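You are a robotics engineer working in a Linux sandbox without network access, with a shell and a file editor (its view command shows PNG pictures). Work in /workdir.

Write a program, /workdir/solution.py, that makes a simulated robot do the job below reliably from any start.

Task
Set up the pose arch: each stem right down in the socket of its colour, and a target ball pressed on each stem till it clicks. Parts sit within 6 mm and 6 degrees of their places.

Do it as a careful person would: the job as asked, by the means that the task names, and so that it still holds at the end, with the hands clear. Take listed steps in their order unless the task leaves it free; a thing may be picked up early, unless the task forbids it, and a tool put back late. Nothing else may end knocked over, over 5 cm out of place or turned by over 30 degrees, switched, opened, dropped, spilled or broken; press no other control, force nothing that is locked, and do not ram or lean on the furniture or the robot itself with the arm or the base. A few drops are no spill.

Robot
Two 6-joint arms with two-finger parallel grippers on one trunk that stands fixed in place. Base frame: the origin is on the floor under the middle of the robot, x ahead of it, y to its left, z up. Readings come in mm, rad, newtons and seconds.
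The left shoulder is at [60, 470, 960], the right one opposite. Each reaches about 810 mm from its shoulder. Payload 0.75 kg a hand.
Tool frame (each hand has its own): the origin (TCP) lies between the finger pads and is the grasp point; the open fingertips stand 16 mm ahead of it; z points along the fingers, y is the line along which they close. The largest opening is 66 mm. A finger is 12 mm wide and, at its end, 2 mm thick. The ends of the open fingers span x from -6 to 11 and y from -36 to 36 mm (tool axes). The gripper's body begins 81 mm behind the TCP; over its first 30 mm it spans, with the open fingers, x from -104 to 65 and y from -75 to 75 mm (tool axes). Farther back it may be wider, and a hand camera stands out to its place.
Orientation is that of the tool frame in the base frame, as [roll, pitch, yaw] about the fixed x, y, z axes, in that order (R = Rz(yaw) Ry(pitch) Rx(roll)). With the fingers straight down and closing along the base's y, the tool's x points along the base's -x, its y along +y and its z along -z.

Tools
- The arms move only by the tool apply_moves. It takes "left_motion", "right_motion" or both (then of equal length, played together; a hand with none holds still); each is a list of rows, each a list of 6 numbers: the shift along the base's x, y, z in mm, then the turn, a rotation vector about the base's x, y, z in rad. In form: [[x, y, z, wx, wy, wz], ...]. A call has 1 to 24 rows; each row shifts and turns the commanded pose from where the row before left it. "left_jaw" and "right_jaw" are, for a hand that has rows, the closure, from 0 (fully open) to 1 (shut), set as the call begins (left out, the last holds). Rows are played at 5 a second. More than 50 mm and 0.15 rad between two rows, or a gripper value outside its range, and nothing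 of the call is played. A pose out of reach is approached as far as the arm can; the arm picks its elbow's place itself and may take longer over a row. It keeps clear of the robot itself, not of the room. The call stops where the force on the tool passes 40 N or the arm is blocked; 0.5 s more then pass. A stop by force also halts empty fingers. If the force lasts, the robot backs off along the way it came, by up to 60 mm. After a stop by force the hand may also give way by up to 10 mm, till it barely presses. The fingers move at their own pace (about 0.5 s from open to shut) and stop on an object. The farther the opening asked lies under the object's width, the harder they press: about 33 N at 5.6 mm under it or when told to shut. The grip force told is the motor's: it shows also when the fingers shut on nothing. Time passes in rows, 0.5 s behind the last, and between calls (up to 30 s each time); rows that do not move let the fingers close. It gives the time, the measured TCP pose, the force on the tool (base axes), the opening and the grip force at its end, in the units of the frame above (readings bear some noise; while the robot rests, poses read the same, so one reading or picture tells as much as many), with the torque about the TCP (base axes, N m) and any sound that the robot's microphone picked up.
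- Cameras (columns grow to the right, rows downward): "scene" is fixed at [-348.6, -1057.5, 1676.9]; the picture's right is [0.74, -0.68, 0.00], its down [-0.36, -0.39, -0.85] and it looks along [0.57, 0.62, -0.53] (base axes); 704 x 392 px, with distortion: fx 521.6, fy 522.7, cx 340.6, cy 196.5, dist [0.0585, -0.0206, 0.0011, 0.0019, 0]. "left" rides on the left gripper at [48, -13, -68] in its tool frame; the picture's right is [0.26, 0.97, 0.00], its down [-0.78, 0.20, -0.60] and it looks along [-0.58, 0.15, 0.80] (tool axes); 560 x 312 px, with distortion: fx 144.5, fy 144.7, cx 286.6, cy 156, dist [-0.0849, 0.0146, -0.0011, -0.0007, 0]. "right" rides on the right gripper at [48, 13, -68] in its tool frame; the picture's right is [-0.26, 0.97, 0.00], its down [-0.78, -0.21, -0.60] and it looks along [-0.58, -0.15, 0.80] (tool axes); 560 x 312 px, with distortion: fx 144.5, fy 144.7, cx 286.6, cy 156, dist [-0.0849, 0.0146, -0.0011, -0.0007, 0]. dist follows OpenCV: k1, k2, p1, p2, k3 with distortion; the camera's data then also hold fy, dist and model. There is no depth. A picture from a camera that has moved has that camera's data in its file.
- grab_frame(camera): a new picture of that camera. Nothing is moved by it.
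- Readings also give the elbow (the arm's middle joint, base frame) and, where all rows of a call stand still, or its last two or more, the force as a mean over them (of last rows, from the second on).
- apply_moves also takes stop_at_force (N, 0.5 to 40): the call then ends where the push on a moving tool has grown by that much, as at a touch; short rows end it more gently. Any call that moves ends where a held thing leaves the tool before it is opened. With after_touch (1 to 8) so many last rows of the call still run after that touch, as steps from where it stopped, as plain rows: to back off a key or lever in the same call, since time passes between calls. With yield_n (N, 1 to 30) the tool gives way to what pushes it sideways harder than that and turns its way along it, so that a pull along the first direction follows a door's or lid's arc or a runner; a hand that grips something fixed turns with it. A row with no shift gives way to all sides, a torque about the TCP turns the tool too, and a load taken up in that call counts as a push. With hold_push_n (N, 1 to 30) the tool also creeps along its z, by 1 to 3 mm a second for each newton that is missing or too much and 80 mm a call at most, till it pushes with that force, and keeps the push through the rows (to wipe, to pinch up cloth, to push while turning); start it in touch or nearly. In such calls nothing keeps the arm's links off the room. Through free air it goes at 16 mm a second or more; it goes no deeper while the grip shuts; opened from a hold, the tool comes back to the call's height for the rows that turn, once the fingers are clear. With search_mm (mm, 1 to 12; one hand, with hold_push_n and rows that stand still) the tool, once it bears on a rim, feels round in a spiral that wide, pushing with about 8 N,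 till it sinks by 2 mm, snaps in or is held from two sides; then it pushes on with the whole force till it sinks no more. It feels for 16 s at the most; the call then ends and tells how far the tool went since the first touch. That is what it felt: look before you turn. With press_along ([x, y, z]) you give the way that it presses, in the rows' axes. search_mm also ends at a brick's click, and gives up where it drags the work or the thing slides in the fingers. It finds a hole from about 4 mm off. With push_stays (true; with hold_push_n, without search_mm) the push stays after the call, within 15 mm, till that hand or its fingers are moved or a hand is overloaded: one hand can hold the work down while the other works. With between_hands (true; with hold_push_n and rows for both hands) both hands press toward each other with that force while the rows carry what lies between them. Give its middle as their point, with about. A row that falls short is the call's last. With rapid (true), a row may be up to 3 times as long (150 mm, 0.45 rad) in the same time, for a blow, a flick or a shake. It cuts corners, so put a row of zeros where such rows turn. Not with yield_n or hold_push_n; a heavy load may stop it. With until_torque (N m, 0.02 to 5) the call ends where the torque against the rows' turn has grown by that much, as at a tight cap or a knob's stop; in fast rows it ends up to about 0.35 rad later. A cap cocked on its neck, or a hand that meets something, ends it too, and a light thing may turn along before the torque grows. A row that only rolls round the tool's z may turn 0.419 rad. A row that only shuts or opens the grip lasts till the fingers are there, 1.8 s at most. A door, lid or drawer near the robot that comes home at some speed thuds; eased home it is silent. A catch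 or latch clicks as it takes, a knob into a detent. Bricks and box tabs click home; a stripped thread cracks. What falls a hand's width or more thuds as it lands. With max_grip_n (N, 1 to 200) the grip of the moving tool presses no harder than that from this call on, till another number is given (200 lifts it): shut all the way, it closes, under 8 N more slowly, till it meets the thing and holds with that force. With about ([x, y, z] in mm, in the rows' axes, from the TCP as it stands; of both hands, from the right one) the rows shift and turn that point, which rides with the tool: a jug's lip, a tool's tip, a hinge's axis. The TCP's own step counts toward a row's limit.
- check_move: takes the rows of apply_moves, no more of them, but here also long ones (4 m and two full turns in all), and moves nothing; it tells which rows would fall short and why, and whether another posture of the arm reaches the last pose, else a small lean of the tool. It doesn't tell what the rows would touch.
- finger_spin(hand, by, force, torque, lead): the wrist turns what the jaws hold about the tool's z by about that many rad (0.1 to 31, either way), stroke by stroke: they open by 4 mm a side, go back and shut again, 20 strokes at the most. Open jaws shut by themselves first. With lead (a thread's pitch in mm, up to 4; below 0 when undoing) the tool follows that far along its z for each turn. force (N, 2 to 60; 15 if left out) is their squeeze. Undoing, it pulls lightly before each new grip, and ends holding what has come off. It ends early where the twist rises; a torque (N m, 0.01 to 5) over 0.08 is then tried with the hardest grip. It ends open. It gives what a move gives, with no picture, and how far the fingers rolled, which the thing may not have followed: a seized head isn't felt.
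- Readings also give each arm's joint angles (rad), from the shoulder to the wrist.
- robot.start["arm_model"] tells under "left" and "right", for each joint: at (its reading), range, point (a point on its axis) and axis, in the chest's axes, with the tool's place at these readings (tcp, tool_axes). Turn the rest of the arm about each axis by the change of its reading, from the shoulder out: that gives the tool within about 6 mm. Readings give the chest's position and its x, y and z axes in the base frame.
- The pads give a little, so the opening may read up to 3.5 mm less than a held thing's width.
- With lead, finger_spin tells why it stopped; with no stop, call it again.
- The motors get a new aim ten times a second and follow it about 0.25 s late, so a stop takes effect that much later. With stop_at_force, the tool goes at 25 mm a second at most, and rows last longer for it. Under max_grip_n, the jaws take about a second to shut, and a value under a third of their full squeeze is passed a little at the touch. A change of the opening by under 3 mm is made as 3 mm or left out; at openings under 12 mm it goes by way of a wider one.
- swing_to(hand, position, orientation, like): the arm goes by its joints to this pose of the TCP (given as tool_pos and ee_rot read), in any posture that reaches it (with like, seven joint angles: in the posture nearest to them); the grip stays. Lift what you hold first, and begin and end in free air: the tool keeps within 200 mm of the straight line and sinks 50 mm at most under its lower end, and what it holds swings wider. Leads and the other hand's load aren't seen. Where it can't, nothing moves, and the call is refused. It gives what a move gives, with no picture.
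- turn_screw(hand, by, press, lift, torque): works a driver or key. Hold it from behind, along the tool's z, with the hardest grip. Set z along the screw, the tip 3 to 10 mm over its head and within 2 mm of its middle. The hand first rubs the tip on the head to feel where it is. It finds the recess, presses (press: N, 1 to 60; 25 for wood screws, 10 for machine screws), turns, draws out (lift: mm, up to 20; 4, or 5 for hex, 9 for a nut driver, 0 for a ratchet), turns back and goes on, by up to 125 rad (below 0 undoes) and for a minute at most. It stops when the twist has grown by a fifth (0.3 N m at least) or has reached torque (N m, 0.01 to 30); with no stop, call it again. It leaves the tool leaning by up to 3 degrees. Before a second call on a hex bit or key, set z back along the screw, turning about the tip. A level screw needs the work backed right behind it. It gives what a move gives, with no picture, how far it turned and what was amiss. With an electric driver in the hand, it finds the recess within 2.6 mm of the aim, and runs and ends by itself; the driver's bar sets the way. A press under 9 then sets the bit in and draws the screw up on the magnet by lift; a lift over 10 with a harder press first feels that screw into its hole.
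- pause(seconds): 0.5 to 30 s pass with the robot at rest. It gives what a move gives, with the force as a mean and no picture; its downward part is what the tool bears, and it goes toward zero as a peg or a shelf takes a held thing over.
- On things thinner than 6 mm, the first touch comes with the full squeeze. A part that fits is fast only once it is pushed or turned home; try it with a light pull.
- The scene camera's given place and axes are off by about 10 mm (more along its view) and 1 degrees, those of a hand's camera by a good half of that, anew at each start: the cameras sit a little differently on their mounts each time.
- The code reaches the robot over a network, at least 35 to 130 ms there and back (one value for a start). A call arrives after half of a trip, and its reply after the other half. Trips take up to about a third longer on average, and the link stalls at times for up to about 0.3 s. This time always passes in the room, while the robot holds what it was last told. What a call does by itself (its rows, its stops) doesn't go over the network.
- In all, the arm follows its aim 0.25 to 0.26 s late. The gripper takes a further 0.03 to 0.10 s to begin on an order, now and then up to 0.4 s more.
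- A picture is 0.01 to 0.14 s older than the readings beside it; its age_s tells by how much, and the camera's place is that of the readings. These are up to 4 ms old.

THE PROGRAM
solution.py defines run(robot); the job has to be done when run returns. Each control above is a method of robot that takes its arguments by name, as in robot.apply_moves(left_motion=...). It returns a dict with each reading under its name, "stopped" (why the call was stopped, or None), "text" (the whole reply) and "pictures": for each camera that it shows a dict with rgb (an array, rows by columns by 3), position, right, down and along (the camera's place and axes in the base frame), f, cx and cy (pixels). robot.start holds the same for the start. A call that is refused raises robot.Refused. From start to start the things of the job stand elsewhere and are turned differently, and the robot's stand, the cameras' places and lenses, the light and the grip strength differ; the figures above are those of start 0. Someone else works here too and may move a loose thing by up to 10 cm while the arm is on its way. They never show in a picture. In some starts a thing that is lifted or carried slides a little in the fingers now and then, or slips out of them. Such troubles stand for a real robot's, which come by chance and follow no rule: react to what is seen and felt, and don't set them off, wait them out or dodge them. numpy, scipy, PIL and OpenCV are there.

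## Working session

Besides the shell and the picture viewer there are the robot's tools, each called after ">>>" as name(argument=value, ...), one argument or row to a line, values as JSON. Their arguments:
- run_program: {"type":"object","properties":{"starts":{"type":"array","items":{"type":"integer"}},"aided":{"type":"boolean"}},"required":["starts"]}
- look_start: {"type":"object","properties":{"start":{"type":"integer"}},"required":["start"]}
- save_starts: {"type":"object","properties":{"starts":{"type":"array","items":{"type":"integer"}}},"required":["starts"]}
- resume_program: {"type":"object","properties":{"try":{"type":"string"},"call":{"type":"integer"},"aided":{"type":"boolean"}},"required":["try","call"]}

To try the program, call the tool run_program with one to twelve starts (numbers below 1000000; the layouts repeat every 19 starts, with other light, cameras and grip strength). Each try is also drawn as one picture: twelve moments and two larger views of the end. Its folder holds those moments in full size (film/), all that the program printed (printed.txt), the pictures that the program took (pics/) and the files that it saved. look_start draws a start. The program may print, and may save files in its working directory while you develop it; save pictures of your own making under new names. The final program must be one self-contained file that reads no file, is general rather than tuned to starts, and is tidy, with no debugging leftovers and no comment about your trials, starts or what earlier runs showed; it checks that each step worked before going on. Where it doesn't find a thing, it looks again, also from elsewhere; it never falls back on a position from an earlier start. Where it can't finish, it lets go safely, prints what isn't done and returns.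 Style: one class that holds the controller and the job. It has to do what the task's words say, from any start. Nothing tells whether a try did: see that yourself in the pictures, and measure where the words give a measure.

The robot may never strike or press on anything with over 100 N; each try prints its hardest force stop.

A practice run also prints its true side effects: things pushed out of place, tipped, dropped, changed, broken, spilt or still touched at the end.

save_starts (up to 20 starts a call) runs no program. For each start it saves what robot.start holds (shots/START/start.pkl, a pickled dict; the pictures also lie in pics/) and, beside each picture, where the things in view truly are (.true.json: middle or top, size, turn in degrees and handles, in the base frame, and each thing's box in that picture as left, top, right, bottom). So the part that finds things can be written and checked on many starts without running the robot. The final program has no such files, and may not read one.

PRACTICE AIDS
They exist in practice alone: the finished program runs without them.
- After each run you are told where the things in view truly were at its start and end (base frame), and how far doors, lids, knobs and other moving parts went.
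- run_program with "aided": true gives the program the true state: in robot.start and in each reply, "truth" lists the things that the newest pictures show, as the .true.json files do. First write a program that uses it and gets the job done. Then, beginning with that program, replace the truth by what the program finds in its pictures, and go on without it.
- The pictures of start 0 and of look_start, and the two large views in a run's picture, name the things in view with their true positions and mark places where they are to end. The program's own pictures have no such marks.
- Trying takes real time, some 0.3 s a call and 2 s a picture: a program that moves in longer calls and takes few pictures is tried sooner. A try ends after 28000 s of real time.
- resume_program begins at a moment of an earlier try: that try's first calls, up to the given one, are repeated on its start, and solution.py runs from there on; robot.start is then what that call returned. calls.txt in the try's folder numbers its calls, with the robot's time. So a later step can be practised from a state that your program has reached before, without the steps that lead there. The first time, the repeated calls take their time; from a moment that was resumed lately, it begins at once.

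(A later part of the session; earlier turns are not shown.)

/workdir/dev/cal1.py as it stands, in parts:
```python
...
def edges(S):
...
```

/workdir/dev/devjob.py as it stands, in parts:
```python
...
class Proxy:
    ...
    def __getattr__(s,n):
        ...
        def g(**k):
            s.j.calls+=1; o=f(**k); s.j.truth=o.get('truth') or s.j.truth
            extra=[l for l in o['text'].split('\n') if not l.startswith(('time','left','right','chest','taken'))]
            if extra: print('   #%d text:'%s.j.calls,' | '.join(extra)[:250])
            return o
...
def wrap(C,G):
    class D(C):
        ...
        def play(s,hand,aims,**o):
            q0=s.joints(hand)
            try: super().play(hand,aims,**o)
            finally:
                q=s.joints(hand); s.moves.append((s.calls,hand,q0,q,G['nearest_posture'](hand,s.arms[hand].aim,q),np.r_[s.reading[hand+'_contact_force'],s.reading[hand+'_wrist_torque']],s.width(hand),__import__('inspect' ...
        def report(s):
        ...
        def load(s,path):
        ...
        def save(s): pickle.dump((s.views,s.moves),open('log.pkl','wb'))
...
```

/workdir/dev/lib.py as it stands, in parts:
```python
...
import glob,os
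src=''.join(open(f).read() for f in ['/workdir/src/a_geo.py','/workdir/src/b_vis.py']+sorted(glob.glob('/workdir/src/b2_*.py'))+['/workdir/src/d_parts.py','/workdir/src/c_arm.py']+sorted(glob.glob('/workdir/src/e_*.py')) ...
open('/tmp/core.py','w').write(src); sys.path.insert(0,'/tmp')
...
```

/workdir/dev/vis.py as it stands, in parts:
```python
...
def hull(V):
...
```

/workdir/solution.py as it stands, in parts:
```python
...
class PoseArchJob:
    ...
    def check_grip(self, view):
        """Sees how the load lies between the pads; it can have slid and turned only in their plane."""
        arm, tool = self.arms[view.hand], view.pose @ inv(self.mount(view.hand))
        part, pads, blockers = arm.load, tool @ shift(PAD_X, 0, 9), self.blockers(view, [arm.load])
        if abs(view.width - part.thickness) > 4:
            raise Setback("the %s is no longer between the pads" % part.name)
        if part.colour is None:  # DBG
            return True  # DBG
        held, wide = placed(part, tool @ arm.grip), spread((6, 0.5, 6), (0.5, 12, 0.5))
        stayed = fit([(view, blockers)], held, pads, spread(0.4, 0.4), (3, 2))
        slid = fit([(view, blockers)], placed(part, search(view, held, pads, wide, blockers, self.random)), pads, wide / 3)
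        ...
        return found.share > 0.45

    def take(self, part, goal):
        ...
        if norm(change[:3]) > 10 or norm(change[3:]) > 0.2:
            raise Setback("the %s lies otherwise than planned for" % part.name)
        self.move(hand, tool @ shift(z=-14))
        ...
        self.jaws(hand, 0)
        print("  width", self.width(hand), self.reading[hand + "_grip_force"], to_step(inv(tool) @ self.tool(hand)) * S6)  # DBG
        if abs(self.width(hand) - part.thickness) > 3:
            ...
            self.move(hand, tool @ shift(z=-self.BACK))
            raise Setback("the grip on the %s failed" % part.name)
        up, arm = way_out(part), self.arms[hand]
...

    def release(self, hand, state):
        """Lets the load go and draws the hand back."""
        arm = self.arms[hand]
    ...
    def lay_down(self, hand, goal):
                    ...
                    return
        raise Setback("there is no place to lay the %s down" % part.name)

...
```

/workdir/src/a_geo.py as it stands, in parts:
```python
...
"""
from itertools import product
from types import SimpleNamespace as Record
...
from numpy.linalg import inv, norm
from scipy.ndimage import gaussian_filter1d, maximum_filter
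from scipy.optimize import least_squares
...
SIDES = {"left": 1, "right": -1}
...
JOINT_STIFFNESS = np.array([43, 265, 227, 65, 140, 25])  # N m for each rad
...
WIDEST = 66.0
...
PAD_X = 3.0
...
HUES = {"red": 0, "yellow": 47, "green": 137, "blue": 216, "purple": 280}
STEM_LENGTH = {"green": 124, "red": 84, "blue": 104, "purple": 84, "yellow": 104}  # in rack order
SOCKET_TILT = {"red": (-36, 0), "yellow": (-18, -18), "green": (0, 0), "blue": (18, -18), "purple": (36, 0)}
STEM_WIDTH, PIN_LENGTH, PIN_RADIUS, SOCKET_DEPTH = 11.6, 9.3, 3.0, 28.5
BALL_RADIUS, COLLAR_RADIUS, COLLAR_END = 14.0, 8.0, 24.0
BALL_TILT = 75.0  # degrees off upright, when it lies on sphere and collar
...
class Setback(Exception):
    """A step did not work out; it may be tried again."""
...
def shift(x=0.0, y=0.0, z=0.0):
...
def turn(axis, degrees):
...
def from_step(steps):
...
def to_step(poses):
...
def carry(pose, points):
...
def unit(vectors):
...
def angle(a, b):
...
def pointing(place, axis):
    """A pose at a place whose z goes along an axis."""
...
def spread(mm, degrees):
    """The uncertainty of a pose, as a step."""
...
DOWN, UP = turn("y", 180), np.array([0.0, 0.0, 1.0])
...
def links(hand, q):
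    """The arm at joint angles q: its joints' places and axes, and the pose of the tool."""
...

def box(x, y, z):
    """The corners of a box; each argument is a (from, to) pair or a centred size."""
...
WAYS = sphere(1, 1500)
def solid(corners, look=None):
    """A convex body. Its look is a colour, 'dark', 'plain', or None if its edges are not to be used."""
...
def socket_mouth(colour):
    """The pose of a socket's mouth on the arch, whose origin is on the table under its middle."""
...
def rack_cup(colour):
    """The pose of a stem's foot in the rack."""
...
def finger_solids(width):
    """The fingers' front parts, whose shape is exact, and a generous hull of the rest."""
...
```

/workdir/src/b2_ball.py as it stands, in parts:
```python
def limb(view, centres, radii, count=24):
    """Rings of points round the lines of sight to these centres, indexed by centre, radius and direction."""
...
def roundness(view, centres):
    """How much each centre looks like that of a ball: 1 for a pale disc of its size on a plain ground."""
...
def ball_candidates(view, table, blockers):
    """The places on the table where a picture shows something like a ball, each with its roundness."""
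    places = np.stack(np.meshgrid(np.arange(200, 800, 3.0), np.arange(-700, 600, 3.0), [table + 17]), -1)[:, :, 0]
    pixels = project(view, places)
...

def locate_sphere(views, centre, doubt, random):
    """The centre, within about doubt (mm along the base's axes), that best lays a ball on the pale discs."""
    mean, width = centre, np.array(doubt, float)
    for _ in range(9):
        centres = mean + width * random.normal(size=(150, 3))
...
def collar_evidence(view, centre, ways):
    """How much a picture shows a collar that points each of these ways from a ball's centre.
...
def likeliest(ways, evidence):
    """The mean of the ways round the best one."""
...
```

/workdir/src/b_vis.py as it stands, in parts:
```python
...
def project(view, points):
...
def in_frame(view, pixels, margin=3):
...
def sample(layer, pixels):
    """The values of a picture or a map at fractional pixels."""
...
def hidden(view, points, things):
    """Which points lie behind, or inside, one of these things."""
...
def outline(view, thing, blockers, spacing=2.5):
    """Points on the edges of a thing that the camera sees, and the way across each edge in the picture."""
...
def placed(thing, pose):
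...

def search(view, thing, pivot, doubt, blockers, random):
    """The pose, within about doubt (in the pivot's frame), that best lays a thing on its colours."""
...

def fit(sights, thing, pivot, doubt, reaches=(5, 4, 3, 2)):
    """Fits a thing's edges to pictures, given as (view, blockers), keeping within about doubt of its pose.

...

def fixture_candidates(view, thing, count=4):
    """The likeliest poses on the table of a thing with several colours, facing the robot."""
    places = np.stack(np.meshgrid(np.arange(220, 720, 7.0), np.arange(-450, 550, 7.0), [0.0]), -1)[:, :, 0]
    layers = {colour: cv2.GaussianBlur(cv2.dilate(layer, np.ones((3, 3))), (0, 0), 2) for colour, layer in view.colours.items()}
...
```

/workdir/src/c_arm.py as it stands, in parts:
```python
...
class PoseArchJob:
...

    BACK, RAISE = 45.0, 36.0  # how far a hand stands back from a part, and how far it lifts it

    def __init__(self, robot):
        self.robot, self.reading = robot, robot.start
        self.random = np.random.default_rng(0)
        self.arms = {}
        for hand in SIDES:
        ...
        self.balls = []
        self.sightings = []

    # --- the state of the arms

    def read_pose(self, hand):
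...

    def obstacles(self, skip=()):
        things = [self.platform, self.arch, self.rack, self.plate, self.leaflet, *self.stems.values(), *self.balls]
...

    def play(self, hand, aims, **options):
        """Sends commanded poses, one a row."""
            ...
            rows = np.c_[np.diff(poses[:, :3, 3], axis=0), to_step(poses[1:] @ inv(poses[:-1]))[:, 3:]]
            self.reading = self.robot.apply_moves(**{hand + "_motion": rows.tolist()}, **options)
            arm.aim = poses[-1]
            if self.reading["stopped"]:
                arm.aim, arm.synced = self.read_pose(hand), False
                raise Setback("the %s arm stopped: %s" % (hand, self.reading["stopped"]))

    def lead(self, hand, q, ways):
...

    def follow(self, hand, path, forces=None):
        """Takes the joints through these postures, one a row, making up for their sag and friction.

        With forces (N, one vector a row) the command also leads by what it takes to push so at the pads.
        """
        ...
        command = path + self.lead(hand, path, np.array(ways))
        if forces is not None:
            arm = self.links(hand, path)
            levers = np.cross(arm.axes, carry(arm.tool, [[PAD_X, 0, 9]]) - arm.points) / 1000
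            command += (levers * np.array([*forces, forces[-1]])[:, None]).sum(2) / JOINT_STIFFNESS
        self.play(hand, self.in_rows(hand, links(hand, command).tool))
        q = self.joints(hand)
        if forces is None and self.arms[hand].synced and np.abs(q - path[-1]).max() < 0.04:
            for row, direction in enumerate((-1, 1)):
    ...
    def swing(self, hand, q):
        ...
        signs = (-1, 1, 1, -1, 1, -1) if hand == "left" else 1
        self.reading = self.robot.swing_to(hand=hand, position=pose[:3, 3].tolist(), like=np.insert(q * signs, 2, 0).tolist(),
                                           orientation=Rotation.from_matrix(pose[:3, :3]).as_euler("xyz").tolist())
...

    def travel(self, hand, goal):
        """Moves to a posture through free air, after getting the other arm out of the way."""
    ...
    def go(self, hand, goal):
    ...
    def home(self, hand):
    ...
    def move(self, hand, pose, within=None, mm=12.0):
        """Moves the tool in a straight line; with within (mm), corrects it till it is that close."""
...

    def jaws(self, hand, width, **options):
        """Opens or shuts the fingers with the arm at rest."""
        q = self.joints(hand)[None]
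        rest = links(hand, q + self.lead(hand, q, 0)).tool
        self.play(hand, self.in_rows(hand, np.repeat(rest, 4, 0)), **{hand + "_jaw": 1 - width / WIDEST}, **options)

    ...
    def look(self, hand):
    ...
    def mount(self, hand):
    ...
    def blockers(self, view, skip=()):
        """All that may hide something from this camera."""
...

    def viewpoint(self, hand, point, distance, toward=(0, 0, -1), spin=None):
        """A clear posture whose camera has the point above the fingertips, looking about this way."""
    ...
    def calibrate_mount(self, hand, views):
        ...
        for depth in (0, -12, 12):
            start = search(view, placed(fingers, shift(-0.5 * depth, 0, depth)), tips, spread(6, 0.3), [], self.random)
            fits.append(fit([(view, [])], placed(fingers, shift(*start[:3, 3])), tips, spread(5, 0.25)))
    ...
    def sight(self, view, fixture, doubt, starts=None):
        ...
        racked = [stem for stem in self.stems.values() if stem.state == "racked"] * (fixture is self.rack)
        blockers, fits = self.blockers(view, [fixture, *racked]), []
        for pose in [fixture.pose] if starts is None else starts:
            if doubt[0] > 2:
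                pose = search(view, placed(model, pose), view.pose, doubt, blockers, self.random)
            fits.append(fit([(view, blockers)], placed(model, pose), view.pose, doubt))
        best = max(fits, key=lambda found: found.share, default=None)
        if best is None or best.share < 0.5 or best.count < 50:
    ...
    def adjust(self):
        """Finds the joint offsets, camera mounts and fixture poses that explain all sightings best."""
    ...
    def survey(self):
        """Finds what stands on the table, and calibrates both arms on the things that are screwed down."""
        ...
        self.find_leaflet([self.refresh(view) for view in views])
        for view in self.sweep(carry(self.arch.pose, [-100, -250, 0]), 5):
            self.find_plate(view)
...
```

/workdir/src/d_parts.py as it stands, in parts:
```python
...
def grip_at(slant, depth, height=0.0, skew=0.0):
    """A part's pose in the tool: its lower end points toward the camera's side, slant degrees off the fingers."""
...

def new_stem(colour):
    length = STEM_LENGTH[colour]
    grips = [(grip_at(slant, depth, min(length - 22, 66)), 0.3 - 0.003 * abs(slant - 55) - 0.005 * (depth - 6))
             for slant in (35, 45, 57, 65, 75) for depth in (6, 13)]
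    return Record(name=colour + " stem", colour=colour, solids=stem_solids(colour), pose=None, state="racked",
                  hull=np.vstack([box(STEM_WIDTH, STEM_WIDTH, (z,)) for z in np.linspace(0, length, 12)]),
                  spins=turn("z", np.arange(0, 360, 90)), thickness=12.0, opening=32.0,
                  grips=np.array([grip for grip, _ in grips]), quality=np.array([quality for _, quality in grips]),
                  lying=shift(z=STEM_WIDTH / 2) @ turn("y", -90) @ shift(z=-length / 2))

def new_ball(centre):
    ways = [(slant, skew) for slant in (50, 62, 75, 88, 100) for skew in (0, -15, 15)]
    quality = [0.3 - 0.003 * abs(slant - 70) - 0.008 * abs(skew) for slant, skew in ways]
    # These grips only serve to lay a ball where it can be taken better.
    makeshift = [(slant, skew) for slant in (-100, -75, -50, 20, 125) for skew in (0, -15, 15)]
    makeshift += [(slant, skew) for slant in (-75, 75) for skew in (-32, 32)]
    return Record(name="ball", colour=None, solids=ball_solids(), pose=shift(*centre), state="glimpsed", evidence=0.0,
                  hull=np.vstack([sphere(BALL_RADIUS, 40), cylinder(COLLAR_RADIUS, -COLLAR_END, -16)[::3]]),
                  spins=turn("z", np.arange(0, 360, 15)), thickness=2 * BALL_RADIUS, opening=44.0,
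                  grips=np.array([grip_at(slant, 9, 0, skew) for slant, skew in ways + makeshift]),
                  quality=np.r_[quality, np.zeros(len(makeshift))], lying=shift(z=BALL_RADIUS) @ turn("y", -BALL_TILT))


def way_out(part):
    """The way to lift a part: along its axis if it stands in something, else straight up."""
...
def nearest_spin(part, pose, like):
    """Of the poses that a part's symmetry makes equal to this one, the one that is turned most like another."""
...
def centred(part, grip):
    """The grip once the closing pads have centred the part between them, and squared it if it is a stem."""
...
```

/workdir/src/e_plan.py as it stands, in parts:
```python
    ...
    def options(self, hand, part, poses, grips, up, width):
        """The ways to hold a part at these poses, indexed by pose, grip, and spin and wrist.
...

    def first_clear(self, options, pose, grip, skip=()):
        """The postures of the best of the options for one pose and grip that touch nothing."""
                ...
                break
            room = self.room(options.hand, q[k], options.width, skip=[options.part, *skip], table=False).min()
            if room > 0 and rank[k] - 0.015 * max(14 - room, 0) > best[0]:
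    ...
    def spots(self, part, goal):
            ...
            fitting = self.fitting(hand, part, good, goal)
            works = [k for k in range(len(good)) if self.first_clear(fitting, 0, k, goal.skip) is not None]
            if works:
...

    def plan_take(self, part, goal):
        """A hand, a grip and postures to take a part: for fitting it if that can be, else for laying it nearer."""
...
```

```bash
cd /workdir; cp -r src /tmp/src_bak1; python - <<'E'
s=open('src/a_geo.py').read()
s=s.replace("= 11.6, 9.3, 3.0, 28.5","= 11.9, 9.3, 3.0, 28.5")
s=s.replace("from scipy.ndimage import gaussian_filter1d, maximum_filter","from scipy.ndimage import gaussian_filter, gaussian_filter1d, maximum_filter")
s=s.replace('''def box(x, y, z):''','''def lattice(xs, ys, zs):
    """The points of a grid, indexed by x, y and z."""
    return np.stack(np.meshgrid(xs, ys, zs, indexing="ij"), -1).astype(float)


def box(x, y, z):''')
open('src/a_geo.py','w').write(s)

s=open('src/b_vis.py').read()
a=s.index("def search("); b=s.index("def fit(")
s=s[:a]+'''def search(sights, thing, pivot, doubt):
    """The pose, within about doubt (in the pivot's frame), that best lays a thing on its colours.

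    Each of the sights is a picture and the things that may be in the way in it.
    """
    outlines = [(view, outline(view, thing, blockers)) for view, blockers in sights]
    rims = [(view, colour, marks.points[these], marks.across[these]) for view, marks in outlines
            for colour in sorted(set(marks.looks) & set(view.colours)) for these in [(marks.looks == colour) & marks.rim]]
    mean, width, random = np.zeros(6), doubt, np.random.default_rng(0)
    for blur in (3, 3, 2.5, 2, 1.5, 1.5, 1, 1, 1) if rims else ():
        steps = mean + width * random.normal(size=(250, 6))
        poses = pivot @ from_step(steps) @ inv(pivot) @ thing.pose
        merit = -((steps / doubt) ** 2).sum(1)
        for view, colour, points, across in rims:
            layer = cv2.GaussianBlur(view.colours[colour], (0, 0), blur)
            pixels, across = project(view, carry(poses, points)), (blur + 1) * across
            merit += (sample(layer, pixels - across) - sample(layer, pixels + across)).sum(1) * blur
        best = steps[np.argsort(-merit)[:20]]
        mean, width = best[:10].mean(0), (width + best.std(0)) / 2
    return pivot @ from_step(mean) @ inv(pivot) @ thing.pose


'''+s[b:]
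s=s.replace('''    """Fits a thing's edges to pictures, given as (view, blockers), keeping within about doubt of its pose.''','''    """Fits a thing's edges to the sights, keeping within about doubt of its pose.''')
s=s.replace('''def fixture_candidates(''','''def match(sights, thing, pivot, doubt):
    """Searches for a thing by its colours, then fits its edges."""
    return fit(sights, placed(thing, search(sights, thing, pivot, doubt)), pivot, doubt)


def fixture_candidates(''')
s=s.replace("places = np.stack(np.meshgrid(np.arange(220, 720, 7.0), np.arange(-450, 550, 7.0), [0.0]), -1)[:, :, 0]","places = lattice(range(220, 720, 7), range(-450, 550, 7), 0)[:, :, 0]")
s+='''

def painted(view, colour, points, blockers):
    """For each point, whether the camera has it in sight, and whether it then shows this colour."""
    pixels = project(view, points)
    in_sight = in_frame(view, pixels) & (sample(view.unmasked, pixels) > 0.5)
    in_sight[in_sight] = ~hidden(view, points[in_sight], blockers)
    return in_sight, in_sight & (sample(view.colours[colour], pixels) > 0.5)


def largest_cluster(points, reach):
    """The points within reach of the one that has the most neighbours."""
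    if len(points) == 0:
        return points
    crowded = np.argmax(cKDTree(points).query_ball_point(points, reach / 2, return_length=True))
    return points[norm(points - points[crowded], axis=1) < reach]
'''
open('src/b_vis.py','w').write(s)

s=open('src/b2_ball.py').read()
s=s.replace("places = np.stack(np.meshgrid(np.arange(200, 800, 3.0), np.arange(-700, 600, 3.0), [table + 17]), -1)[:, :, 0]","places = lattice(range(200, 800, 3), range(-700, 600, 3), table + 17)[:, :, 0]")
s=s.replace("def locate_sphere(views, centre, doubt, random):","def locate_sphere(views, centre, doubt):")
s=s.replace("    mean, width = centre, np.array(doubt, float)\n","    mean, width, random = centre, np.array(doubt, float), np.random.default_rng(0)\n")
s+='''

def slid_ball(view, tool, grip):
    """The grip that a picture shows for a held ball, which may have slid and turned between the pads."""
    slides = lattice(np.arange(-9, 9.1, 0.5), 0, np.arange(-9, 9.1, 0.5)).reshape(-1, 3)
    centres = carry(tool, grip[:3, 3] + slides)
    grey = np.sqrt(np.maximum(sample(view.grey, project(view, limb(view, centres, BALL_RADIUS + np.array([-1, 1]), 72))), 0))
    centre = centres[np.argmax(np.minimum(np.abs(grey[:, 0] - grey[:, 1]), 0.08).mean(1) - 1e-4 * norm(slides, axis=1))]
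    turns = np.array([turn("y", slant) @ grip @ turn("x", skew) for slant in range(-60, 61, 3) for skew in range(-15, 16, 3)])
    ways = -(tool @ turns)[:, :3, 2]
    axis = -likeliest(ways, collar_evidence(view, centre, ways) - 0.03 * angle(ways, -(tool @ grip)[:3, 2]))
    return inv(tool) @ pointing(centre, axis)
'''
open('src/b2_ball.py','w').write(s)

s=open('src/d_parts.py').read()
s=s.replace('''             for slant in (35, 45, 57, 65, 75) for depth in (6, 13)]
''','''             for slant in (35, 45, 57, 65, 75) for depth in (6, 13)]
    grips += [(grip_at(slant, 13, height), 0) for slant in (60, 90, 120) for height in (22, length / 2 - 4)]
''')
s=s.replace('''def new_stem(colour):
''','''def new_stem(colour):
    """Like a ball, a stem has a list of grips; those of quality 0 only serve to lay it where it can be taken better."""
''')
s=s.replace('''    ways = [(slant, skew) for slant in (50, 62, 75, 88, 100) for skew in (0, -15, 15)]
    quality = [0.3 - 0.003 * abs(slant - 70) - 0.008 * abs(skew) for slant, skew in ways]
    # These grips only serve to lay a ball where it can be taken better.
    makeshift = [(slant, skew) for slant in (-100, -75, -50, 20, 125) for skew in (0, -15, 15)]
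    makeshift += [(slant, skew) for slant in (-75, 75) for skew in (-32, 32)]
''','''    grips = [(grip_at(slant, depth, 0, skew), 0.3 - 0.003 * abs(slant - 70) - 0.008 * abs(skew) - 0.02 * (depth - 6.5))
             for slant in (38, 50, 62, 75, 88, 100) for depth, skew in ((6.5, 0), (9, 0), (9, -15), (9, 15))]
    grips += [(grip_at(slant, 9, 0, skew), 0) for slant in (-100, -75, -50, 20, 125) for skew in (0, -15, 15)]
    grips += [(grip_at(slant, 9, 0, skew), 0) for slant in (-75, 75) for skew in (-32, 32)]
''')
s=s.replace('''                  grips=np.array([grip_at(slant, 9, 0, skew) for slant, skew in ways + makeshift]),
                  quality=np.r_[quality, np.zeros(len(makeshift))], lying=shift(z=BALL_RADIUS) @ turn("y", -BALL_TILT))''','''                  grips=np.array([grip for grip, _ in grips]), quality=np.array([quality for _, quality in grips]),
                  lying=shift(z=BALL_RADIUS) @ turn("y", -BALL_TILT))''')
s=s.replace("thickness=2 * BALL_RADIUS, opening=44.0","thickness=26.5, opening=42.0").replace("thickness=12.0, opening=32.0","thickness=11.2, opening=32.0")
open('src/d_parts.py','w').write(s)

s=open('src/c_arm.py').read()
s=s.replace("BACK, RAISE = 45.0, 36.0","BACK, RAISE = 45.0, 46.0")
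s=s.replace("        self.random = np.random.default_rng(0)\n","")
s=s.replace("        self.sightings = []\n","        self.sightings = []\n        self.crowned = set()  # the colours of the stems that have their ball\n        self.snaps = 0\n")
s=s.replace('''            self.reading = self.robot.apply_moves(**{hand + "_motion": rows.tolist()}, **options)
            arm.aim = poses[-1]
            if self.reading["stopped"]:
                arm.aim, arm.synced = self.read_pose(hand), False
                raise Setback("the %s arm stopped: %s" % (hand, self.reading["stopped"]))
''','''            self.order(hand, poses[-1], self.robot.apply_moves, **{hand + "_motion": rows.tolist()}, **options)
''')
s=s.replace('''    def play(self, hand, aims, **options):''','''    def order(self, side, aim, control, **arguments):
        """Calls a control that takes the commanded pose of this side's hand to the aim."""
        arm = self.arms[side]
        try:
            self.reading = control(**arguments)
        except self.robot.Refused as refusal:
            raise Setback("the %s arm refused: %s" % (side, refusal))
        self.snaps += any(line.startswith("heard") and ("snap" in line or "click" in line)
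                          for line in self.reading["text"].splitlines())
        arm.aim = aim
        if self.reading["stopped"]:
            arm.aim, arm.synced = self.read_pose(side), False
            raise Setback("the %s arm %s" % (side, self.reading["stopped"]))

    def play(self, hand, aims, **options):''')
a=s.index("        self.reading = self.robot.swing_to("); b=s.index("    def travel(")
s=s[:a]+'''        self.order(hand, pose, self.robot.swing_to, hand=hand, position=pose[:3, 3].tolist(),
                   orientation=Rotation.from_matrix(pose[:3, :3]).as_euler("xyz").tolist(),
                   like=np.insert(q * signs, 2, 0).tolist())
        self.arms[hand].synced = True

'''+s[b:]
s=s.replace('''            start = search(view, placed(fingers, shift(-0.5 * depth, 0, depth)), tips, spread(6, 0.3), [], self.random)''','''            start = search([(view, [])], placed(fingers, shift(-0.5 * depth, 0, depth)), tips, spread(6, 0.3))''')
s=s.replace('''        blockers, fits = self.blockers(view, [fixture, *racked]), []
        for pose in [fixture.pose] if starts is None else starts:
            if doubt[0] > 2:
                pose = search(view, placed(model, pose), view.pose, doubt, blockers, self.random)
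            fits.append(fit([(view, blockers)], placed(model, pose), view.pose, doubt))
''','''        fits = [match(self.sights([view], fixture, *racked), placed(model, pose), view.pose, doubt)
                for pose in ([fixture.pose] if starts is None else starts)]
''')
s=s.replace('''    def viewpoint(self''','''    def sights(self, views, *skip):
        return [(view, self.blockers(view, skip)) for view in views]

    def viewpoint(self''')
s=s.replace('''    def jaws(self, hand, width, **options):
        """Opens or shuts the fingers with the arm at rest."""''','''    def bring(self, hand, pose, **how):
        """Moves the load in a straight line to a pose."""
        self.move(hand, pose @ inv(self.arms[hand].grip), **how)

    def jaws(self, hand, width):
        """Opens or shuts the fingers with the arm at rest."""''').replace('''**{hand + "_jaw": 1 - width / WIDEST}, **options)''','''**{hand + "_jaw": 1 - width / WIDEST})''')
s=s.replace('''    def obstacles(self''','''    def carried(self, hand):
        """The pose of the hand's load."""
        return self.tool(hand) @ self.arms[hand].grip

    def obstacles(self''')
s=s.replace('''    def follow(self, hand, path, forces=None):
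        """Takes the joints through these postures, one a row, making up for their sag and friction.

        With forces (N, one vector a row) the command also leads by what it takes to push so at the pads.''','''    def follow(self, hand, path, force=None):
        """Takes the joints through these postures, one a row, making up for their sag and friction.

        With a force (a vector, N) the command also leads by what it takes to push so at the pads.''')
s=s.replace("        if forces is not None:\n","        if force is not None:\n").replace("command += (levers * np.array([*forces, forces[-1]])[:, None]).sum(2) / JOINT_STIFFNESS","command += levers @ force / JOINT_STIFFNESS").replace("if forces is None and","if force is None and")
open('src/c_arm.py','w').write(s)
E
cat > src/e_find.py <<'E'

    # --- finding loose parts

    def nearer_hand(self, point):
        return "left" if point[1] > self.arch.pose[1, 3] + 30 else "right"

    def look_at(self, point, distance, toward):
        """A picture of a point, taken about this way; none if no hand gets there."""
        for hand in sorted(SIDES, key=lambda hand: hand != self.nearer_hand(point)):
            posture = self.viewpoint(hand, point, distance, toward)
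            if posture is not None and self.arms[hand].load is None:
                self.travel(hand, posture)
                return [self.look(hand)]
        return []

    def sweep(self, near, count):
        """Yields up to so many pictures of the table, from one place after another, beginning near a point."""
        points = [carry(self.arch.pose, (x, y, BALL_RADIUS)) for x in (-190, -20) for y in range(-420, 451, 145)]
        points.sort(key=lambda point: norm(point - near))
        for toward, point in list(product(((0, 0, -1), (0.7, 0, -1)), points))[:count]:
            yield from self.look_at(point, 250, toward)

    def circle(self, point, distance):
        """Pictures of a point from three sides."""
        return [view for toward in ((0.45, 0.5, -1), (0.45, -0.5, -1), (-0.45, 0, -1))
                for view in self.look_at(point, distance, toward)]

    def notice_balls(self, view):
        """Notes the balls in a picture that aren't known yet, and tells if there are any."""
        eye, before = view.pose[:3, 3], len(self.balls)
        for place, merit in ball_candidates(view, self.table, self.blockers(view, self.balls)):
            known = [norm(np.cross(ball.pose[:3, 3] - eye, unit(place - eye))) for ball in self.balls if ball.state != "held"]
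            if merit > 0.72 and min(known, default=np.inf) > BALL_RADIUS and angle(eye - place, UP) < 55:
                self.balls.append(new_ball(place))
                print("  noticed", carry(inv(self.arch.pose), place), merit)  # DBG
        return len(self.balls) > before

    def orient(self, ball, view, centre):
        """Adds what a picture shows of a resting ball's collar to what is known of it, and gives its axis."""
        ball.evidence = ball.evidence + collar_evidence(view, centre, WAYS)
        lowest = centre[2] - self.table + COLLAR_END * WAYS[:, 2] - COLLAR_RADIUS * norm(WAYS[:, :2], axis=1)
        lying, standing = (np.exp(-0.5 * ((angle(WAYS, -UP) - tilt) / 4) ** 2) for tilt in (BALL_TILT, 0))
        resting = 4 * (lying + standing * (centre[2] > self.table + 21)) - np.abs(lowest - np.clip(lowest, -3, 12))
        return -likeliest(WAYS, ball.evidence + resting)

    def examine(self, ball):
        """Sees just how a ball lies; forgets it if it isn't there."""
        views = self.circle(ball.pose[:3, 3], 140)
        centre = locate_sphere(views, ball.pose[:3, 3], (6, 6, 6))
        showing = [view for view in views if roundness(view, centre[None])[0] > 0.55]
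        twins = [other for other in self.balls if other.state == "loose" and norm(other.pose[:3, 3] - centre) < 20]
        if len(showing) < 2 or twins:
            self.lose(ball)
        else:
            ball.evidence, ball.state = 0.0, "loose"
            for view in showing:
                ball.pose = pointing(centre, self.orient(ball, view, locate_sphere([view], centre, (1, 1, 1))))
            print("  examined", carry(inv(self.arch.pose), centre), "tilt", angle(ball.pose[:3, 2], UP).round(), "yaw", np.degrees(np.arctan2(-ball.pose[1, 2], -ball.pose[0, 2])).round(), len(showing), ball.evidence.max().round(1))  # DBG
        for view in views:
            self.notice_balls(view)

    def lose(self, part):
        """Notes that a part isn't at its known pose any more."""
        print("  lost", part.name, carry(inv(self.arch.pose), part.pose[:3, 3]))  # DBG
        self.last_seen, part.pose, part.state = carry(part.pose, part.hull.mean(0)), None, "lost"
        self.balls = [ball for ball in self.balls if ball is not part]

    def find_balls(self):
        """Makes sure of how the loose balls lie, and looks for those that are missing."""
        views = self.sweep(self.last_seen, 28)
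        while True:
            glimpsed = [ball for ball in self.balls if ball.state == "glimpsed"]
            if glimpsed:
                self.examine(glimpsed[0])
            elif len(self.balls) >= len(HUES) - self.balls_gone:
                return
            elif (view := next(views, None)) is None:
                self.balls_gone = len(HUES) - len(self.balls)
            else:
                self.notice_balls(view)

    def stem_points(self, views, stem, points):
        """The largest cluster of those points that show the stem's colour wherever they are in sight."""
        socket = Record(solids=[solid(carry(socket_mouth(stem.colour), box(32, 32, (-48, 4))))], pose=self.arch.pose)
        in_sight, shown = np.sum([painted(view, stem.colour, points, [socket, self.leaflet]) for view in views], 0)
        return largest_cluster(points[(shown == in_sight) & (shown >= min(len(views), 2))], STEM_LENGTH[stem.colour])

    def find_stem(self, stem):
        """Looks all over the table for a stem that has gone from its place."""
        ground = lattice(range(200, 800, 3), range(-650, 600, 3), self.table + 8).reshape(-1, 3)
        for view in self.sweep(self.last_seen, 28):
            patch = self.stem_points([view], stem, ground[norm(ground - view.pose[:3, 3], axis=1) < 450])
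            if len(patch) < 30:
                continue
            middle, views = patch.mean(0), [view]
            views += self.circle(middle, 190)
            space = lattice(range(-130, 131, 3), range(-130, 131, 3), range(2, 190, 3)).reshape(-1, 3)
            points = self.stem_points(views, stem, space + (*middle[:2], self.table))
            if len(points) < 60:
                continue
            middle, axis = points.mean(0), np.linalg.svd(points - points.mean(0), full_matrices=False)[2][0]
            fits = []
            for way, roll in product((1, -1), (0, 45)):
                pivot = pointing(middle, way * axis)
                start = pivot @ turn("z", roll) @ shift(z=(PIN_LENGTH - STEM_LENGTH[stem.colour]) / 2)
                fits.append(match(self.sights(views[1:], stem), placed(stem, start), pivot, spread((3, 3, 10), (4, 4, 20))))
            best = max(fits, key=lambda found: found.met[0] + 4 * found.met[1])
            print("  found", stem.name, [(f.met, f.seen) for f in fits], to_step(inv(self.arch.pose) @ best.pose) * S6)  # DBG
            if best.share > 0.5:
                return self.settle(stem, best.pose)
        raise Setback("the %s is nowhere to be seen" % stem.name)

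    def settle(self, stem, pose):
        """Notes where a stem has come to rest."""
        foot, top = carry(inv(self.socket(stem.colour).pose) @ pose, [(0, 0, 0), (0, 0, 60)])
        stem.pose, stem.state = pose, "seated" if foot[2] < 2.5 and norm(foot[:2]) < 5 and norm(top[:2]) < 5 else "loose"

    def locate(self, view, part):
        """Where a picture shows a part that should be about at its known pose; None if it isn't there."""
        if part.colour is None:
            centre = locate_sphere([view], part.pose[:3, 3], (4, 4, 1.2))
            return pointing(centre, self.orient(part, view, centre)) if roundness(view, centre[None])[0] > 0.55 else None
        if part.state == "racked":
            found = self.sight(view, self.rack, spread(2.5, 0.8))
            pose = part.pose if found is None else found.pose @ rack_cup(part.colour)
            spine = carry(pose, part.hull.reshape(-1, 4, 3).mean(1)[:-2])
            in_sight, shown = painted(view, part.colour, spine, self.blockers(view, [part]))
            return pose if 2 * shown.sum() >= in_sight.sum() else None
        pivot = shift(*carry(part.pose, part.hull.mean(0)))
        found = match(self.sights([view], part), part, pivot, spread((5, 5, 1), (1, 1, 8)))
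        print("  locate", found.met, found.seen)  # DBG
        return found.pose if found.share > 0.55 and found.count > 15 else None
E
python - <<'E'
s=open('/workdir/src/e_plan.py').read()
a=s.index("    def plan_take(")
s=s[:a]+'''    def plan_fitting(self, part, goal):
        """A hand, a grip and the postures to take a part so that it can be fitted at once; or None."""
        grips, choices = part.grips[part.quality > 0], []
        for hand in SIDES:
            taking = self.options(hand, part, part.pose[None], grips, way_out(part), part.opening)
            fitting = self.fitting(hand, part, grips, goal)
            merit = np.minimum(taking.merit[0].max(1), fitting.merit[0].max(1))
            choices += [(merit[k] + part.quality[k], k, taking, fitting) for k in np.flatnonzero(merit > 0.04)]
        for _, k, taking, fitting in sorted(choices, key=lambda choice: -choice[0]):
            stops = self.first_clear(taking, 0, k)
            if stops is not None and self.first_clear(fitting, 0, k) is not None:
                return taking.hand, grips[k], stops
        return None

    def plan_relay(self, part, goal):
        """A hand, a grip and the postures to take a part and lay it where it can be taken better; or None."""
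        poses, onward = self.spots(part, goal)
        best, choices = np.argsort(-onward)[:90], []
        for hand in SIDES:
            taking = self.options(hand, part, part.pose[None], part.grips, way_out(part), part.opening)
            for k in np.flatnonzero(taking.merit[0].max(1) > 0):
                laying = self.options(hand, part, poses[best], part.grips[k:k + 1], UP, part.opening)
                merit = min(taking.merit[0, k].max(), np.minimum(laying.merit.max((1, 2)), onward[best]).max())
                choices.append((max(merit, 0) + 0.5 * part.quality[k] - (merit <= 0), k, taking))
        for _, k, taking in sorted(choices, key=lambda choice: -choice[0]):
            stops = self.first_clear(taking, 0, k)
            if stops is not None:
                return taking.hand, part.grips[k], stops
        return None

    def socket(self, colour):
        """Where a stem is to be, how deep it goes in, how exactly it has to enter and how hard it is pushed."""
        return Record(colour=colour, pose=self.arch.pose @ socket_mouth(colour) @ shift(z=-SOCKET_DEPTH),
                      depth=SOCKET_DEPTH, play=1.3, force=8)

    def pin(self, colour):
        """The same for the ball on this stem."""
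        return Record(colour=colour, pose=self.stems[colour].pose @ shift(z=STEM_LENGTH[colour] - PIN_LENGTH + COLLAR_END),
                      depth=PIN_LENGTH, play=1.0, force=28)
'''
s=s.replace("def first_clear(self, options, pose, grip, skip=()):","def first_clear(self, options, pose, grip):").replace("skip=[options.part, *skip]","skip=[options.part]").replace("self.first_clear(fitting, 0, k, goal.skip)","self.first_clear(fitting, 0, k)")
open('/workdir/src/e_plan.py','w').write(s)
s=open('/workdir/src/c_arm.py').read()
s=s.replace("        self.snaps = 0\n","        self.snaps = self.balls_gone = 0\n        self.last_seen = None\n")
s=s.replace('''        for view in self.sweep(carry(self.arch.pose, [-100, -250, 0]), 5):''','''        self.last_seen = carry(self.arch.pose, [-100, -250, 0])
        for view in self.sweep(self.last_seen, 6):''')
open('/workdir/src/c_arm.py','w').write(s)
E
cat > src/e_work.py <<'E'

    # --- handling parts

    def check_grip(self, views):
        """Sees how the load lies between the pads; it can have slid and turned only in their plane."""
        arm, view = self.arms[views[-1].hand], views[-1]
        part, tool = arm.load, view.pose @ inv(self.mount(view.hand))
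        if abs(view.width - part.thickness) > 3:
            raise Setback("the %s is no longer between the pads" % part.name)
        sights = [(Record(**{**vars(each), "pose": view.pose}), [Record(solids=finger_solids(view.width), pose=tool)]) for each in views]
        held, pads, wide = placed(part, tool @ arm.grip), tool @ shift(PAD_X, 0, 8), spread((6, 0.4, 6), (0.5, 12, 0.5))
        stayed = fit(sights, held, pads, spread(0.15, 0.3), (3, 2))
        start = tool @ slid_ball(view, tool, arm.grip) if part.colour is None else search(sights, held, pads, wide)
        slid = fit(sights, placed(part, start), pads, wide / 3, (3, 2, 2))
        found = slid if stayed.share < 0.65 and slid.count > 1.2 * stayed.count + 5 else stayed
        print("  grip %.2f" % stayed.share, (to_step(inv(pads) @ stayed.pose @ inv(held.pose) @ pads) * S6), "| %.2f" % slid.share, (to_step(inv(pads) @ nearest_spin(part, slid.pose, held.pose) @ inv(held.pose) @ pads) * S6), "SLID" * (found is slid))  # DBG
        arm.grip = nearest_spin(part, inv(tool) @ found.pose, arm.grip)

    def take(self, part, hand, grip, stops):
        """Picks a part up, after a last look at it."""
        print("take", part.name, hand, to_step(grip) * S6, stops[0], self.calls)  # DBG
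        self.jaws(hand, part.opening)
        self.travel(hand, stops[1])
        view, planned = self.look(hand), self.links(hand, stops[0]).tool
        pose = self.locate(view, part)
        if pose is None:
            self.lose(part)
        else:
            part.pose = pose
        if self.notice_balls(view) or pose is None:
            raise Setback("things near the %s aren't where they were" % part.name)
        tool = nearest_spin(part, pose, planned @ grip) @ inv(grip)
        change = to_step(inv(planned) @ tool)
        print("  change", change * S6)  # DBG
        if norm(change[:3]) > 7 or norm(change[3:]) > 0.15:
            raise Setback("the %s lies otherwise than planned for" % part.name)
        self.move(hand, tool @ shift(z=-14))
        self.move(hand, tool, within=1.2)
        grip = inv(self.tool(hand)) @ tool @ grip
        self.jaws(hand, 0)
        print("  width", self.width(hand), self.reading[hand + "_grip_force"])  # DBG
        if abs(self.width(hand) - part.thickness) > 2:
            self.jaws(hand, part.opening)
            self.move(hand, tool @ shift(z=-self.BACK))
            self.lose(part)
            raise Setback("the grip on the %s failed" % part.name)
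        up, arm = way_out(part), self.arms[hand]
        arm.load, arm.grip, part.state = part, centred(part, grip), "held"
        self.move(hand, shift(*up * self.RAISE) @ tool)
        self.check_grip([self.look(hand)])

    def release(self, hand, state):
        """Lets the load go and draws the hand back."""
        arm, tool = self.arms[hand], self.tool(hand)
        part, arm.load = arm.load, None
        part.pose, part.state = tool @ arm.grip, state
        self.jaws(hand, part.opening)
        self.move(hand, tool @ shift(z=-self.BACK))

    def lay_down(self, hand, goal):
        """Lays the load on the table, where a hand can best take it again to fit it."""
        arm = self.arms[hand]
        part = arm.load
        poses, onward = self.spots(part, goal)
        for drop in (0.5, 2, 4, 8):
            laying = self.options(hand, part, shift(z=drop) @ poses, arm.grip[None], UP, part.opening)
            merit = np.minimum(laying.merit.max((1, 2)), np.maximum(onward, 0.001))
            for k in np.argsort(-merit - 0.1 * onward)[:10]:
                stops = self.first_clear(laying, k, 0) if merit[k] > 0 else None
                if stops is not None:
                    print("lay", part.name, hand, drop, to_step(inv(self.arch.pose) @ poses[k] @ inv(part.lying)) * S6, merit[k], onward[k], self.calls)  # DBG
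                    pose = self.links(hand, stops[0]).tool @ arm.grip
                    self.travel(hand, stops[3])
                    view = self.look(hand)
                    self.check_grip([view])
                    if self.notice_balls(view) or angle(self.carried(hand)[:3, 2], pose[:3, 2]) > 8:
                        raise Setback("the %s can't be laid down as planned" % part.name)
                    self.bring(hand, shift(z=12) @ pose)
                    self.bring(hand, pose, within=1.2, mm=3)
                    self.release(hand, "loose" if part.colour else "glimpsed")
                    return
        raise Setback("there is no place to lay the %s down" % part.name)

    def push(self, hand, seat, goal):
        """Feeds the load along the seat's axis, harder where it sticks after entering. Tells where it ends."""
        place, snaps = (inv(seat) @ self.carried(hand))[:3, 3], self.snaps
        step, force = place[2] - goal.depth + 5, 2
        for _ in range(20):
            path = self.line(hand, seat @ shift(z=place[2] - step) @ inv(self.arms[hand].grip), 2)
            self.follow(hand, path, -force * seat[:3, 2])
            before, place = place, (inv(seat) @ self.carried(hand))[:3, 3]
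            print("   push", force, place, (seat[:3, 2] @ self.reading[hand + "_contact_force"]).round(1))  # DBG
            entered, stuck = place[2] < goal.depth - 4, before[2] - place[2] < 1
            if self.snaps > snaps or place[2] > goal.depth - 1 or stuck and force >= (goal.force if entered else 6):
                break
            step, force = np.clip(place[2], 3, 12 if entered else 4), force + 4 * stuck
        return place

    def feel_in(self, hand, seat, goal, home):
        """Touches down wherever the hole is likeliest, till the load slips in and home() holds after the push."""
        spots = lattice(np.arange(-8, 8.1, 0.25), np.arange(-8, 8.1, 0.25), 0)[:, :, 0]
        # A camera tells least along its line of sight.
        sight = unit(carry(inv(seat) @ self.tool(hand), self.mount(hand)[:3, 3]) * (1, 1, 0))
        along, across = spots @ sight, spots @ np.cross(sight, UP)
        chance = sum(share / (long * wide) * np.exp(-0.5 * ((along / long) ** 2 + (across / wide) ** 2))
                     for share, long, wide in ((0.8, 1.2, 0.55), (0.2, 3.0, 1.2)))
        for _ in range(14):
            aim = seat @ shift(*spots.reshape(-1, 3)[np.argmax(gaussian_filter(chance, 3))])
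            self.bring(hand, aim @ shift(z=goal.depth + 3.5), within=0.8)
            try:
                place = self.push(hand, aim, goal)
            except Setback as setback:
                print(setback)
                place = (inv(aim) @ self.carried(hand))[:3, 3]
            if home(place[2]):
                print("  HOME", _, carry(inv(seat) @ aim, place), carry(inv(seat) @ aim, place) @ sight, self.calls)  # DBG
                return True
            self.bring(hand, aim @ shift(*place[:2], goal.depth + 4), mm=5)
            if place[2] < goal.depth - 4 or abs(self.width(hand) - self.arms[hand].load.thickness) > 3:
                break
            chance *= 1 - 0.9 / (1 + np.exp((norm(spots - carry(inv(seat) @ aim, place * (1, 1, 0)), axis=2) - goal.play) / 0.2))
        self.bring(hand, seat @ shift(z=goal.depth + 15))
        return False

    def insert(self, hand, goal):
        """Puts the held stem right down into its socket, and sees that it is there."""
        stem, view = self.arms[hand].load, self.look(hand)
        self.check_grip([view])
        found = self.sight(view, self.arch, spread(2.5, 0.8))
        print("  arch", found and (found.count, found.share.round(2), to_step(inv(self.arch.pose) @ found.pose) * S6))  # DBG
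        seat = goal.pose if found is None else found.pose @ inv(self.arch.pose) @ goal.pose
        seat = nearest_spin(stem, seat, self.carried(hand))
        self.bring(hand, seat @ shift(z=goal.depth + 12))
        if not self.feel_in(hand, seat, goal, lambda height: height < goal.depth / 2):
            return False
        self.release(hand, "loose")
        found = match(self.sights([self.look(hand)], stem), placed(stem, seat), seat, spread((0.5, 0.5, 6), 1))
        print("  seated", found.met, found.seen, to_step(inv(seat) @ found.pose) * S6)  # DBG
        pose = nearest_spin(stem, goal.pose, seat) @ inv(seat) @ found.pose
        self.adjust()
        self.settle(stem, pose)
        if found.share < 0.4:
            self.lose(stem)
        return True

    def press(self, hand, goal):
        """Presses the held ball onto its stem till it clicks."""
        ball, stem, views = self.arms[hand].load, self.stems[goal.colour], [self.look(hand)]
        self.check_grip(views)
        nominal = placed(stem, nearest_spin(stem, self.socket(goal.colour).pose, stem.pose))
        top = nominal.pose @ shift(z=STEM_LENGTH[stem.colour])
        for offset in ((0, 25, 20), (0, -25, 20), (0, 0, 8), None):
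            found = match(self.sights(views, stem), nominal, top, spread((2.5, 2.5, 2), (1, 1, 2)))
            print("  stem", found.met, found.seen, to_step(inv(top) @ found.pose @ inv(nominal.pose) @ top) * S6)  # DBG
            if found.share < 0.3:
                raise Setback("the %s isn't plain to see" % stem.name)
            stem.pose = found.pose
            seat = nearest_spin(ball, self.pin(goal.colour).pose, self.carried(hand))
            if offset:
                sideways = offset[1] * self.tool(hand)[:3, 1]
                with suppress(Setback):
                    self.bring(hand, shift(*sideways) @ seat @ shift(z=goal.depth + offset[2]))
                    views.append(self.look(hand))
        self.check_grip(views[-2:])
        seat, snaps = nearest_spin(ball, seat, self.carried(hand)), self.snaps
        if not self.feel_in(hand, seat, goal, lambda height: self.snaps > snaps):
            return False
        self.crowned.add(goal.colour)
        self.release(hand, "fitted")
        return True

    # --- the order of work

    def fetch(self, goal, parts):
        """Takes one of these parts: one that can be fitted at once if there is any."""
        parts = sorted(parts, key=lambda part: norm(part.pose[:3, 3] - goal.pose[:3, 3]))
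        for planner, part in product((self.plan_fitting, self.plan_relay), parts):
            plan = planner(part, goal)
            if plan is not None:
                return self.take(part, *plan)
        raise Setback("no hand can take a part for the %s place" % goal.colour)

    def loaded_hand(self):
        """The hand that holds a part, if any; a part that has slipped out is noted as lost."""
        for hand, arm in self.arms.items():
            if arm.load is not None:
                if abs(self.width(hand) - arm.load.thickness) < 3:
                    return hand
                part, arm.load = arm.load, None
                part.pose = self.carried(hand)
                self.lose(part)
        return None

    def install(self, find_goal, find_parts, fit_load, done):
        """Fetches and fits one part, trying again after a setback. A hand that ends up loaded puts its part down."""
        awkward = False
        for _ in range(14):
            try:
                hand = self.loaded_hand()
                if hand is None and done():
                    return
                if hand is None:
                    awkward = False
                    parts = find_parts()
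                    if not done():
                        self.fetch(find_goal(), parts)
                    continue
                arm, goal = self.arms[hand], find_goal()
                stops = self.first_clear(self.fitting(hand, arm.load, arm.grip[None], goal), 0, 0)
                if stops is None or awkward or not in_view(arm.load, arm.grip):
                    self.lay_down(hand, goal)
                else:
                    self.travel(hand, stops[3])
                    awkward = not fit_load(hand, goal)
            except Setback as setback:
                print(setback)

    def seat_stem(self, colour):
        stem = self.stems[colour]

        def parts():
            if stem.state == "lost":
                self.find_stem(stem)
            return [stem]

        self.install(lambda: self.socket(colour), parts, self.insert, lambda: stem.state == "seated")

    def crown_stem(self, colour):
        def parts():
            self.find_balls()
            return [ball for ball in self.balls if ball.state == "loose"]

        self.install(lambda: self.pin(colour), parts, self.press, lambda: colour in self.crowned)

    def run(self):
        self.survey()
        self.report()  # DBG
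        for colour in ("green", "yellow", "red", "purple", "blue"):
            self.seat_stem(colour)
        for colour in ("green", "blue", "yellow", "purple", "red"):
            if self.stems[colour].state == "seated":
                self.crown_stem(colour)
        for hand in SIDES:
            self.go(hand, self.home(hand))
        print([(s.colour, s.state) for s in self.stems.values()], self.crowned, self.calls)  # DBG
E
python - <<'E'
s=open('/workdir/src/a_geo.py').read()
s=s.replace("from itertools import product","from contextlib import suppress\nfrom itertools import product")
open('/workdir/src/a_geo.py','w').write(s)
s=open('/workdir/src/d_parts.py').read()
s=s.replace('''def way_out(part):''','''def in_view(part, grip):
    """Whether the end that is to be fitted points to where the hand's camera can guide it."""
    way = -grip[:3, 2]
    return way[0] > 0.3 and way[2] > (-0.45 if part.colour is None else 0.1) and abs(way[1]) < 0.42


def way_out(part):''')
open('/workdir/src/d_parts.py','w').write(s)
E
cat > src/z_dev.py <<'E'

import sys,pickle,time; sys.path.insert(0,'/workdir/dev')
from devjob import wrap
S6=np.array([1,1,1,57.3,57.3,57.3])
def run(robot):
    J=wrap(PoseArchJob,globals())(robot)
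    try: J.run()
    finally:
        J.save(); print('.'*1500)
E
python - <<'E'
s=open('/workdir/dev/devjob.py').read()
s=s.replace("if not l.startswith(('time','left','right','chest','taken'))]","if not l.startswith(('time','left','right','chest','taken'))]")
open('/workdir/dev/devjob.py','w').write(s)
E
sed -i "s/; print('.'\*1500)//" src/z_dev.py; ./mk.sh z_dev.py; python -m pyflakes solution.py 2>/dev/null | head; python -c "import solution"
```

```text
(no output)
```

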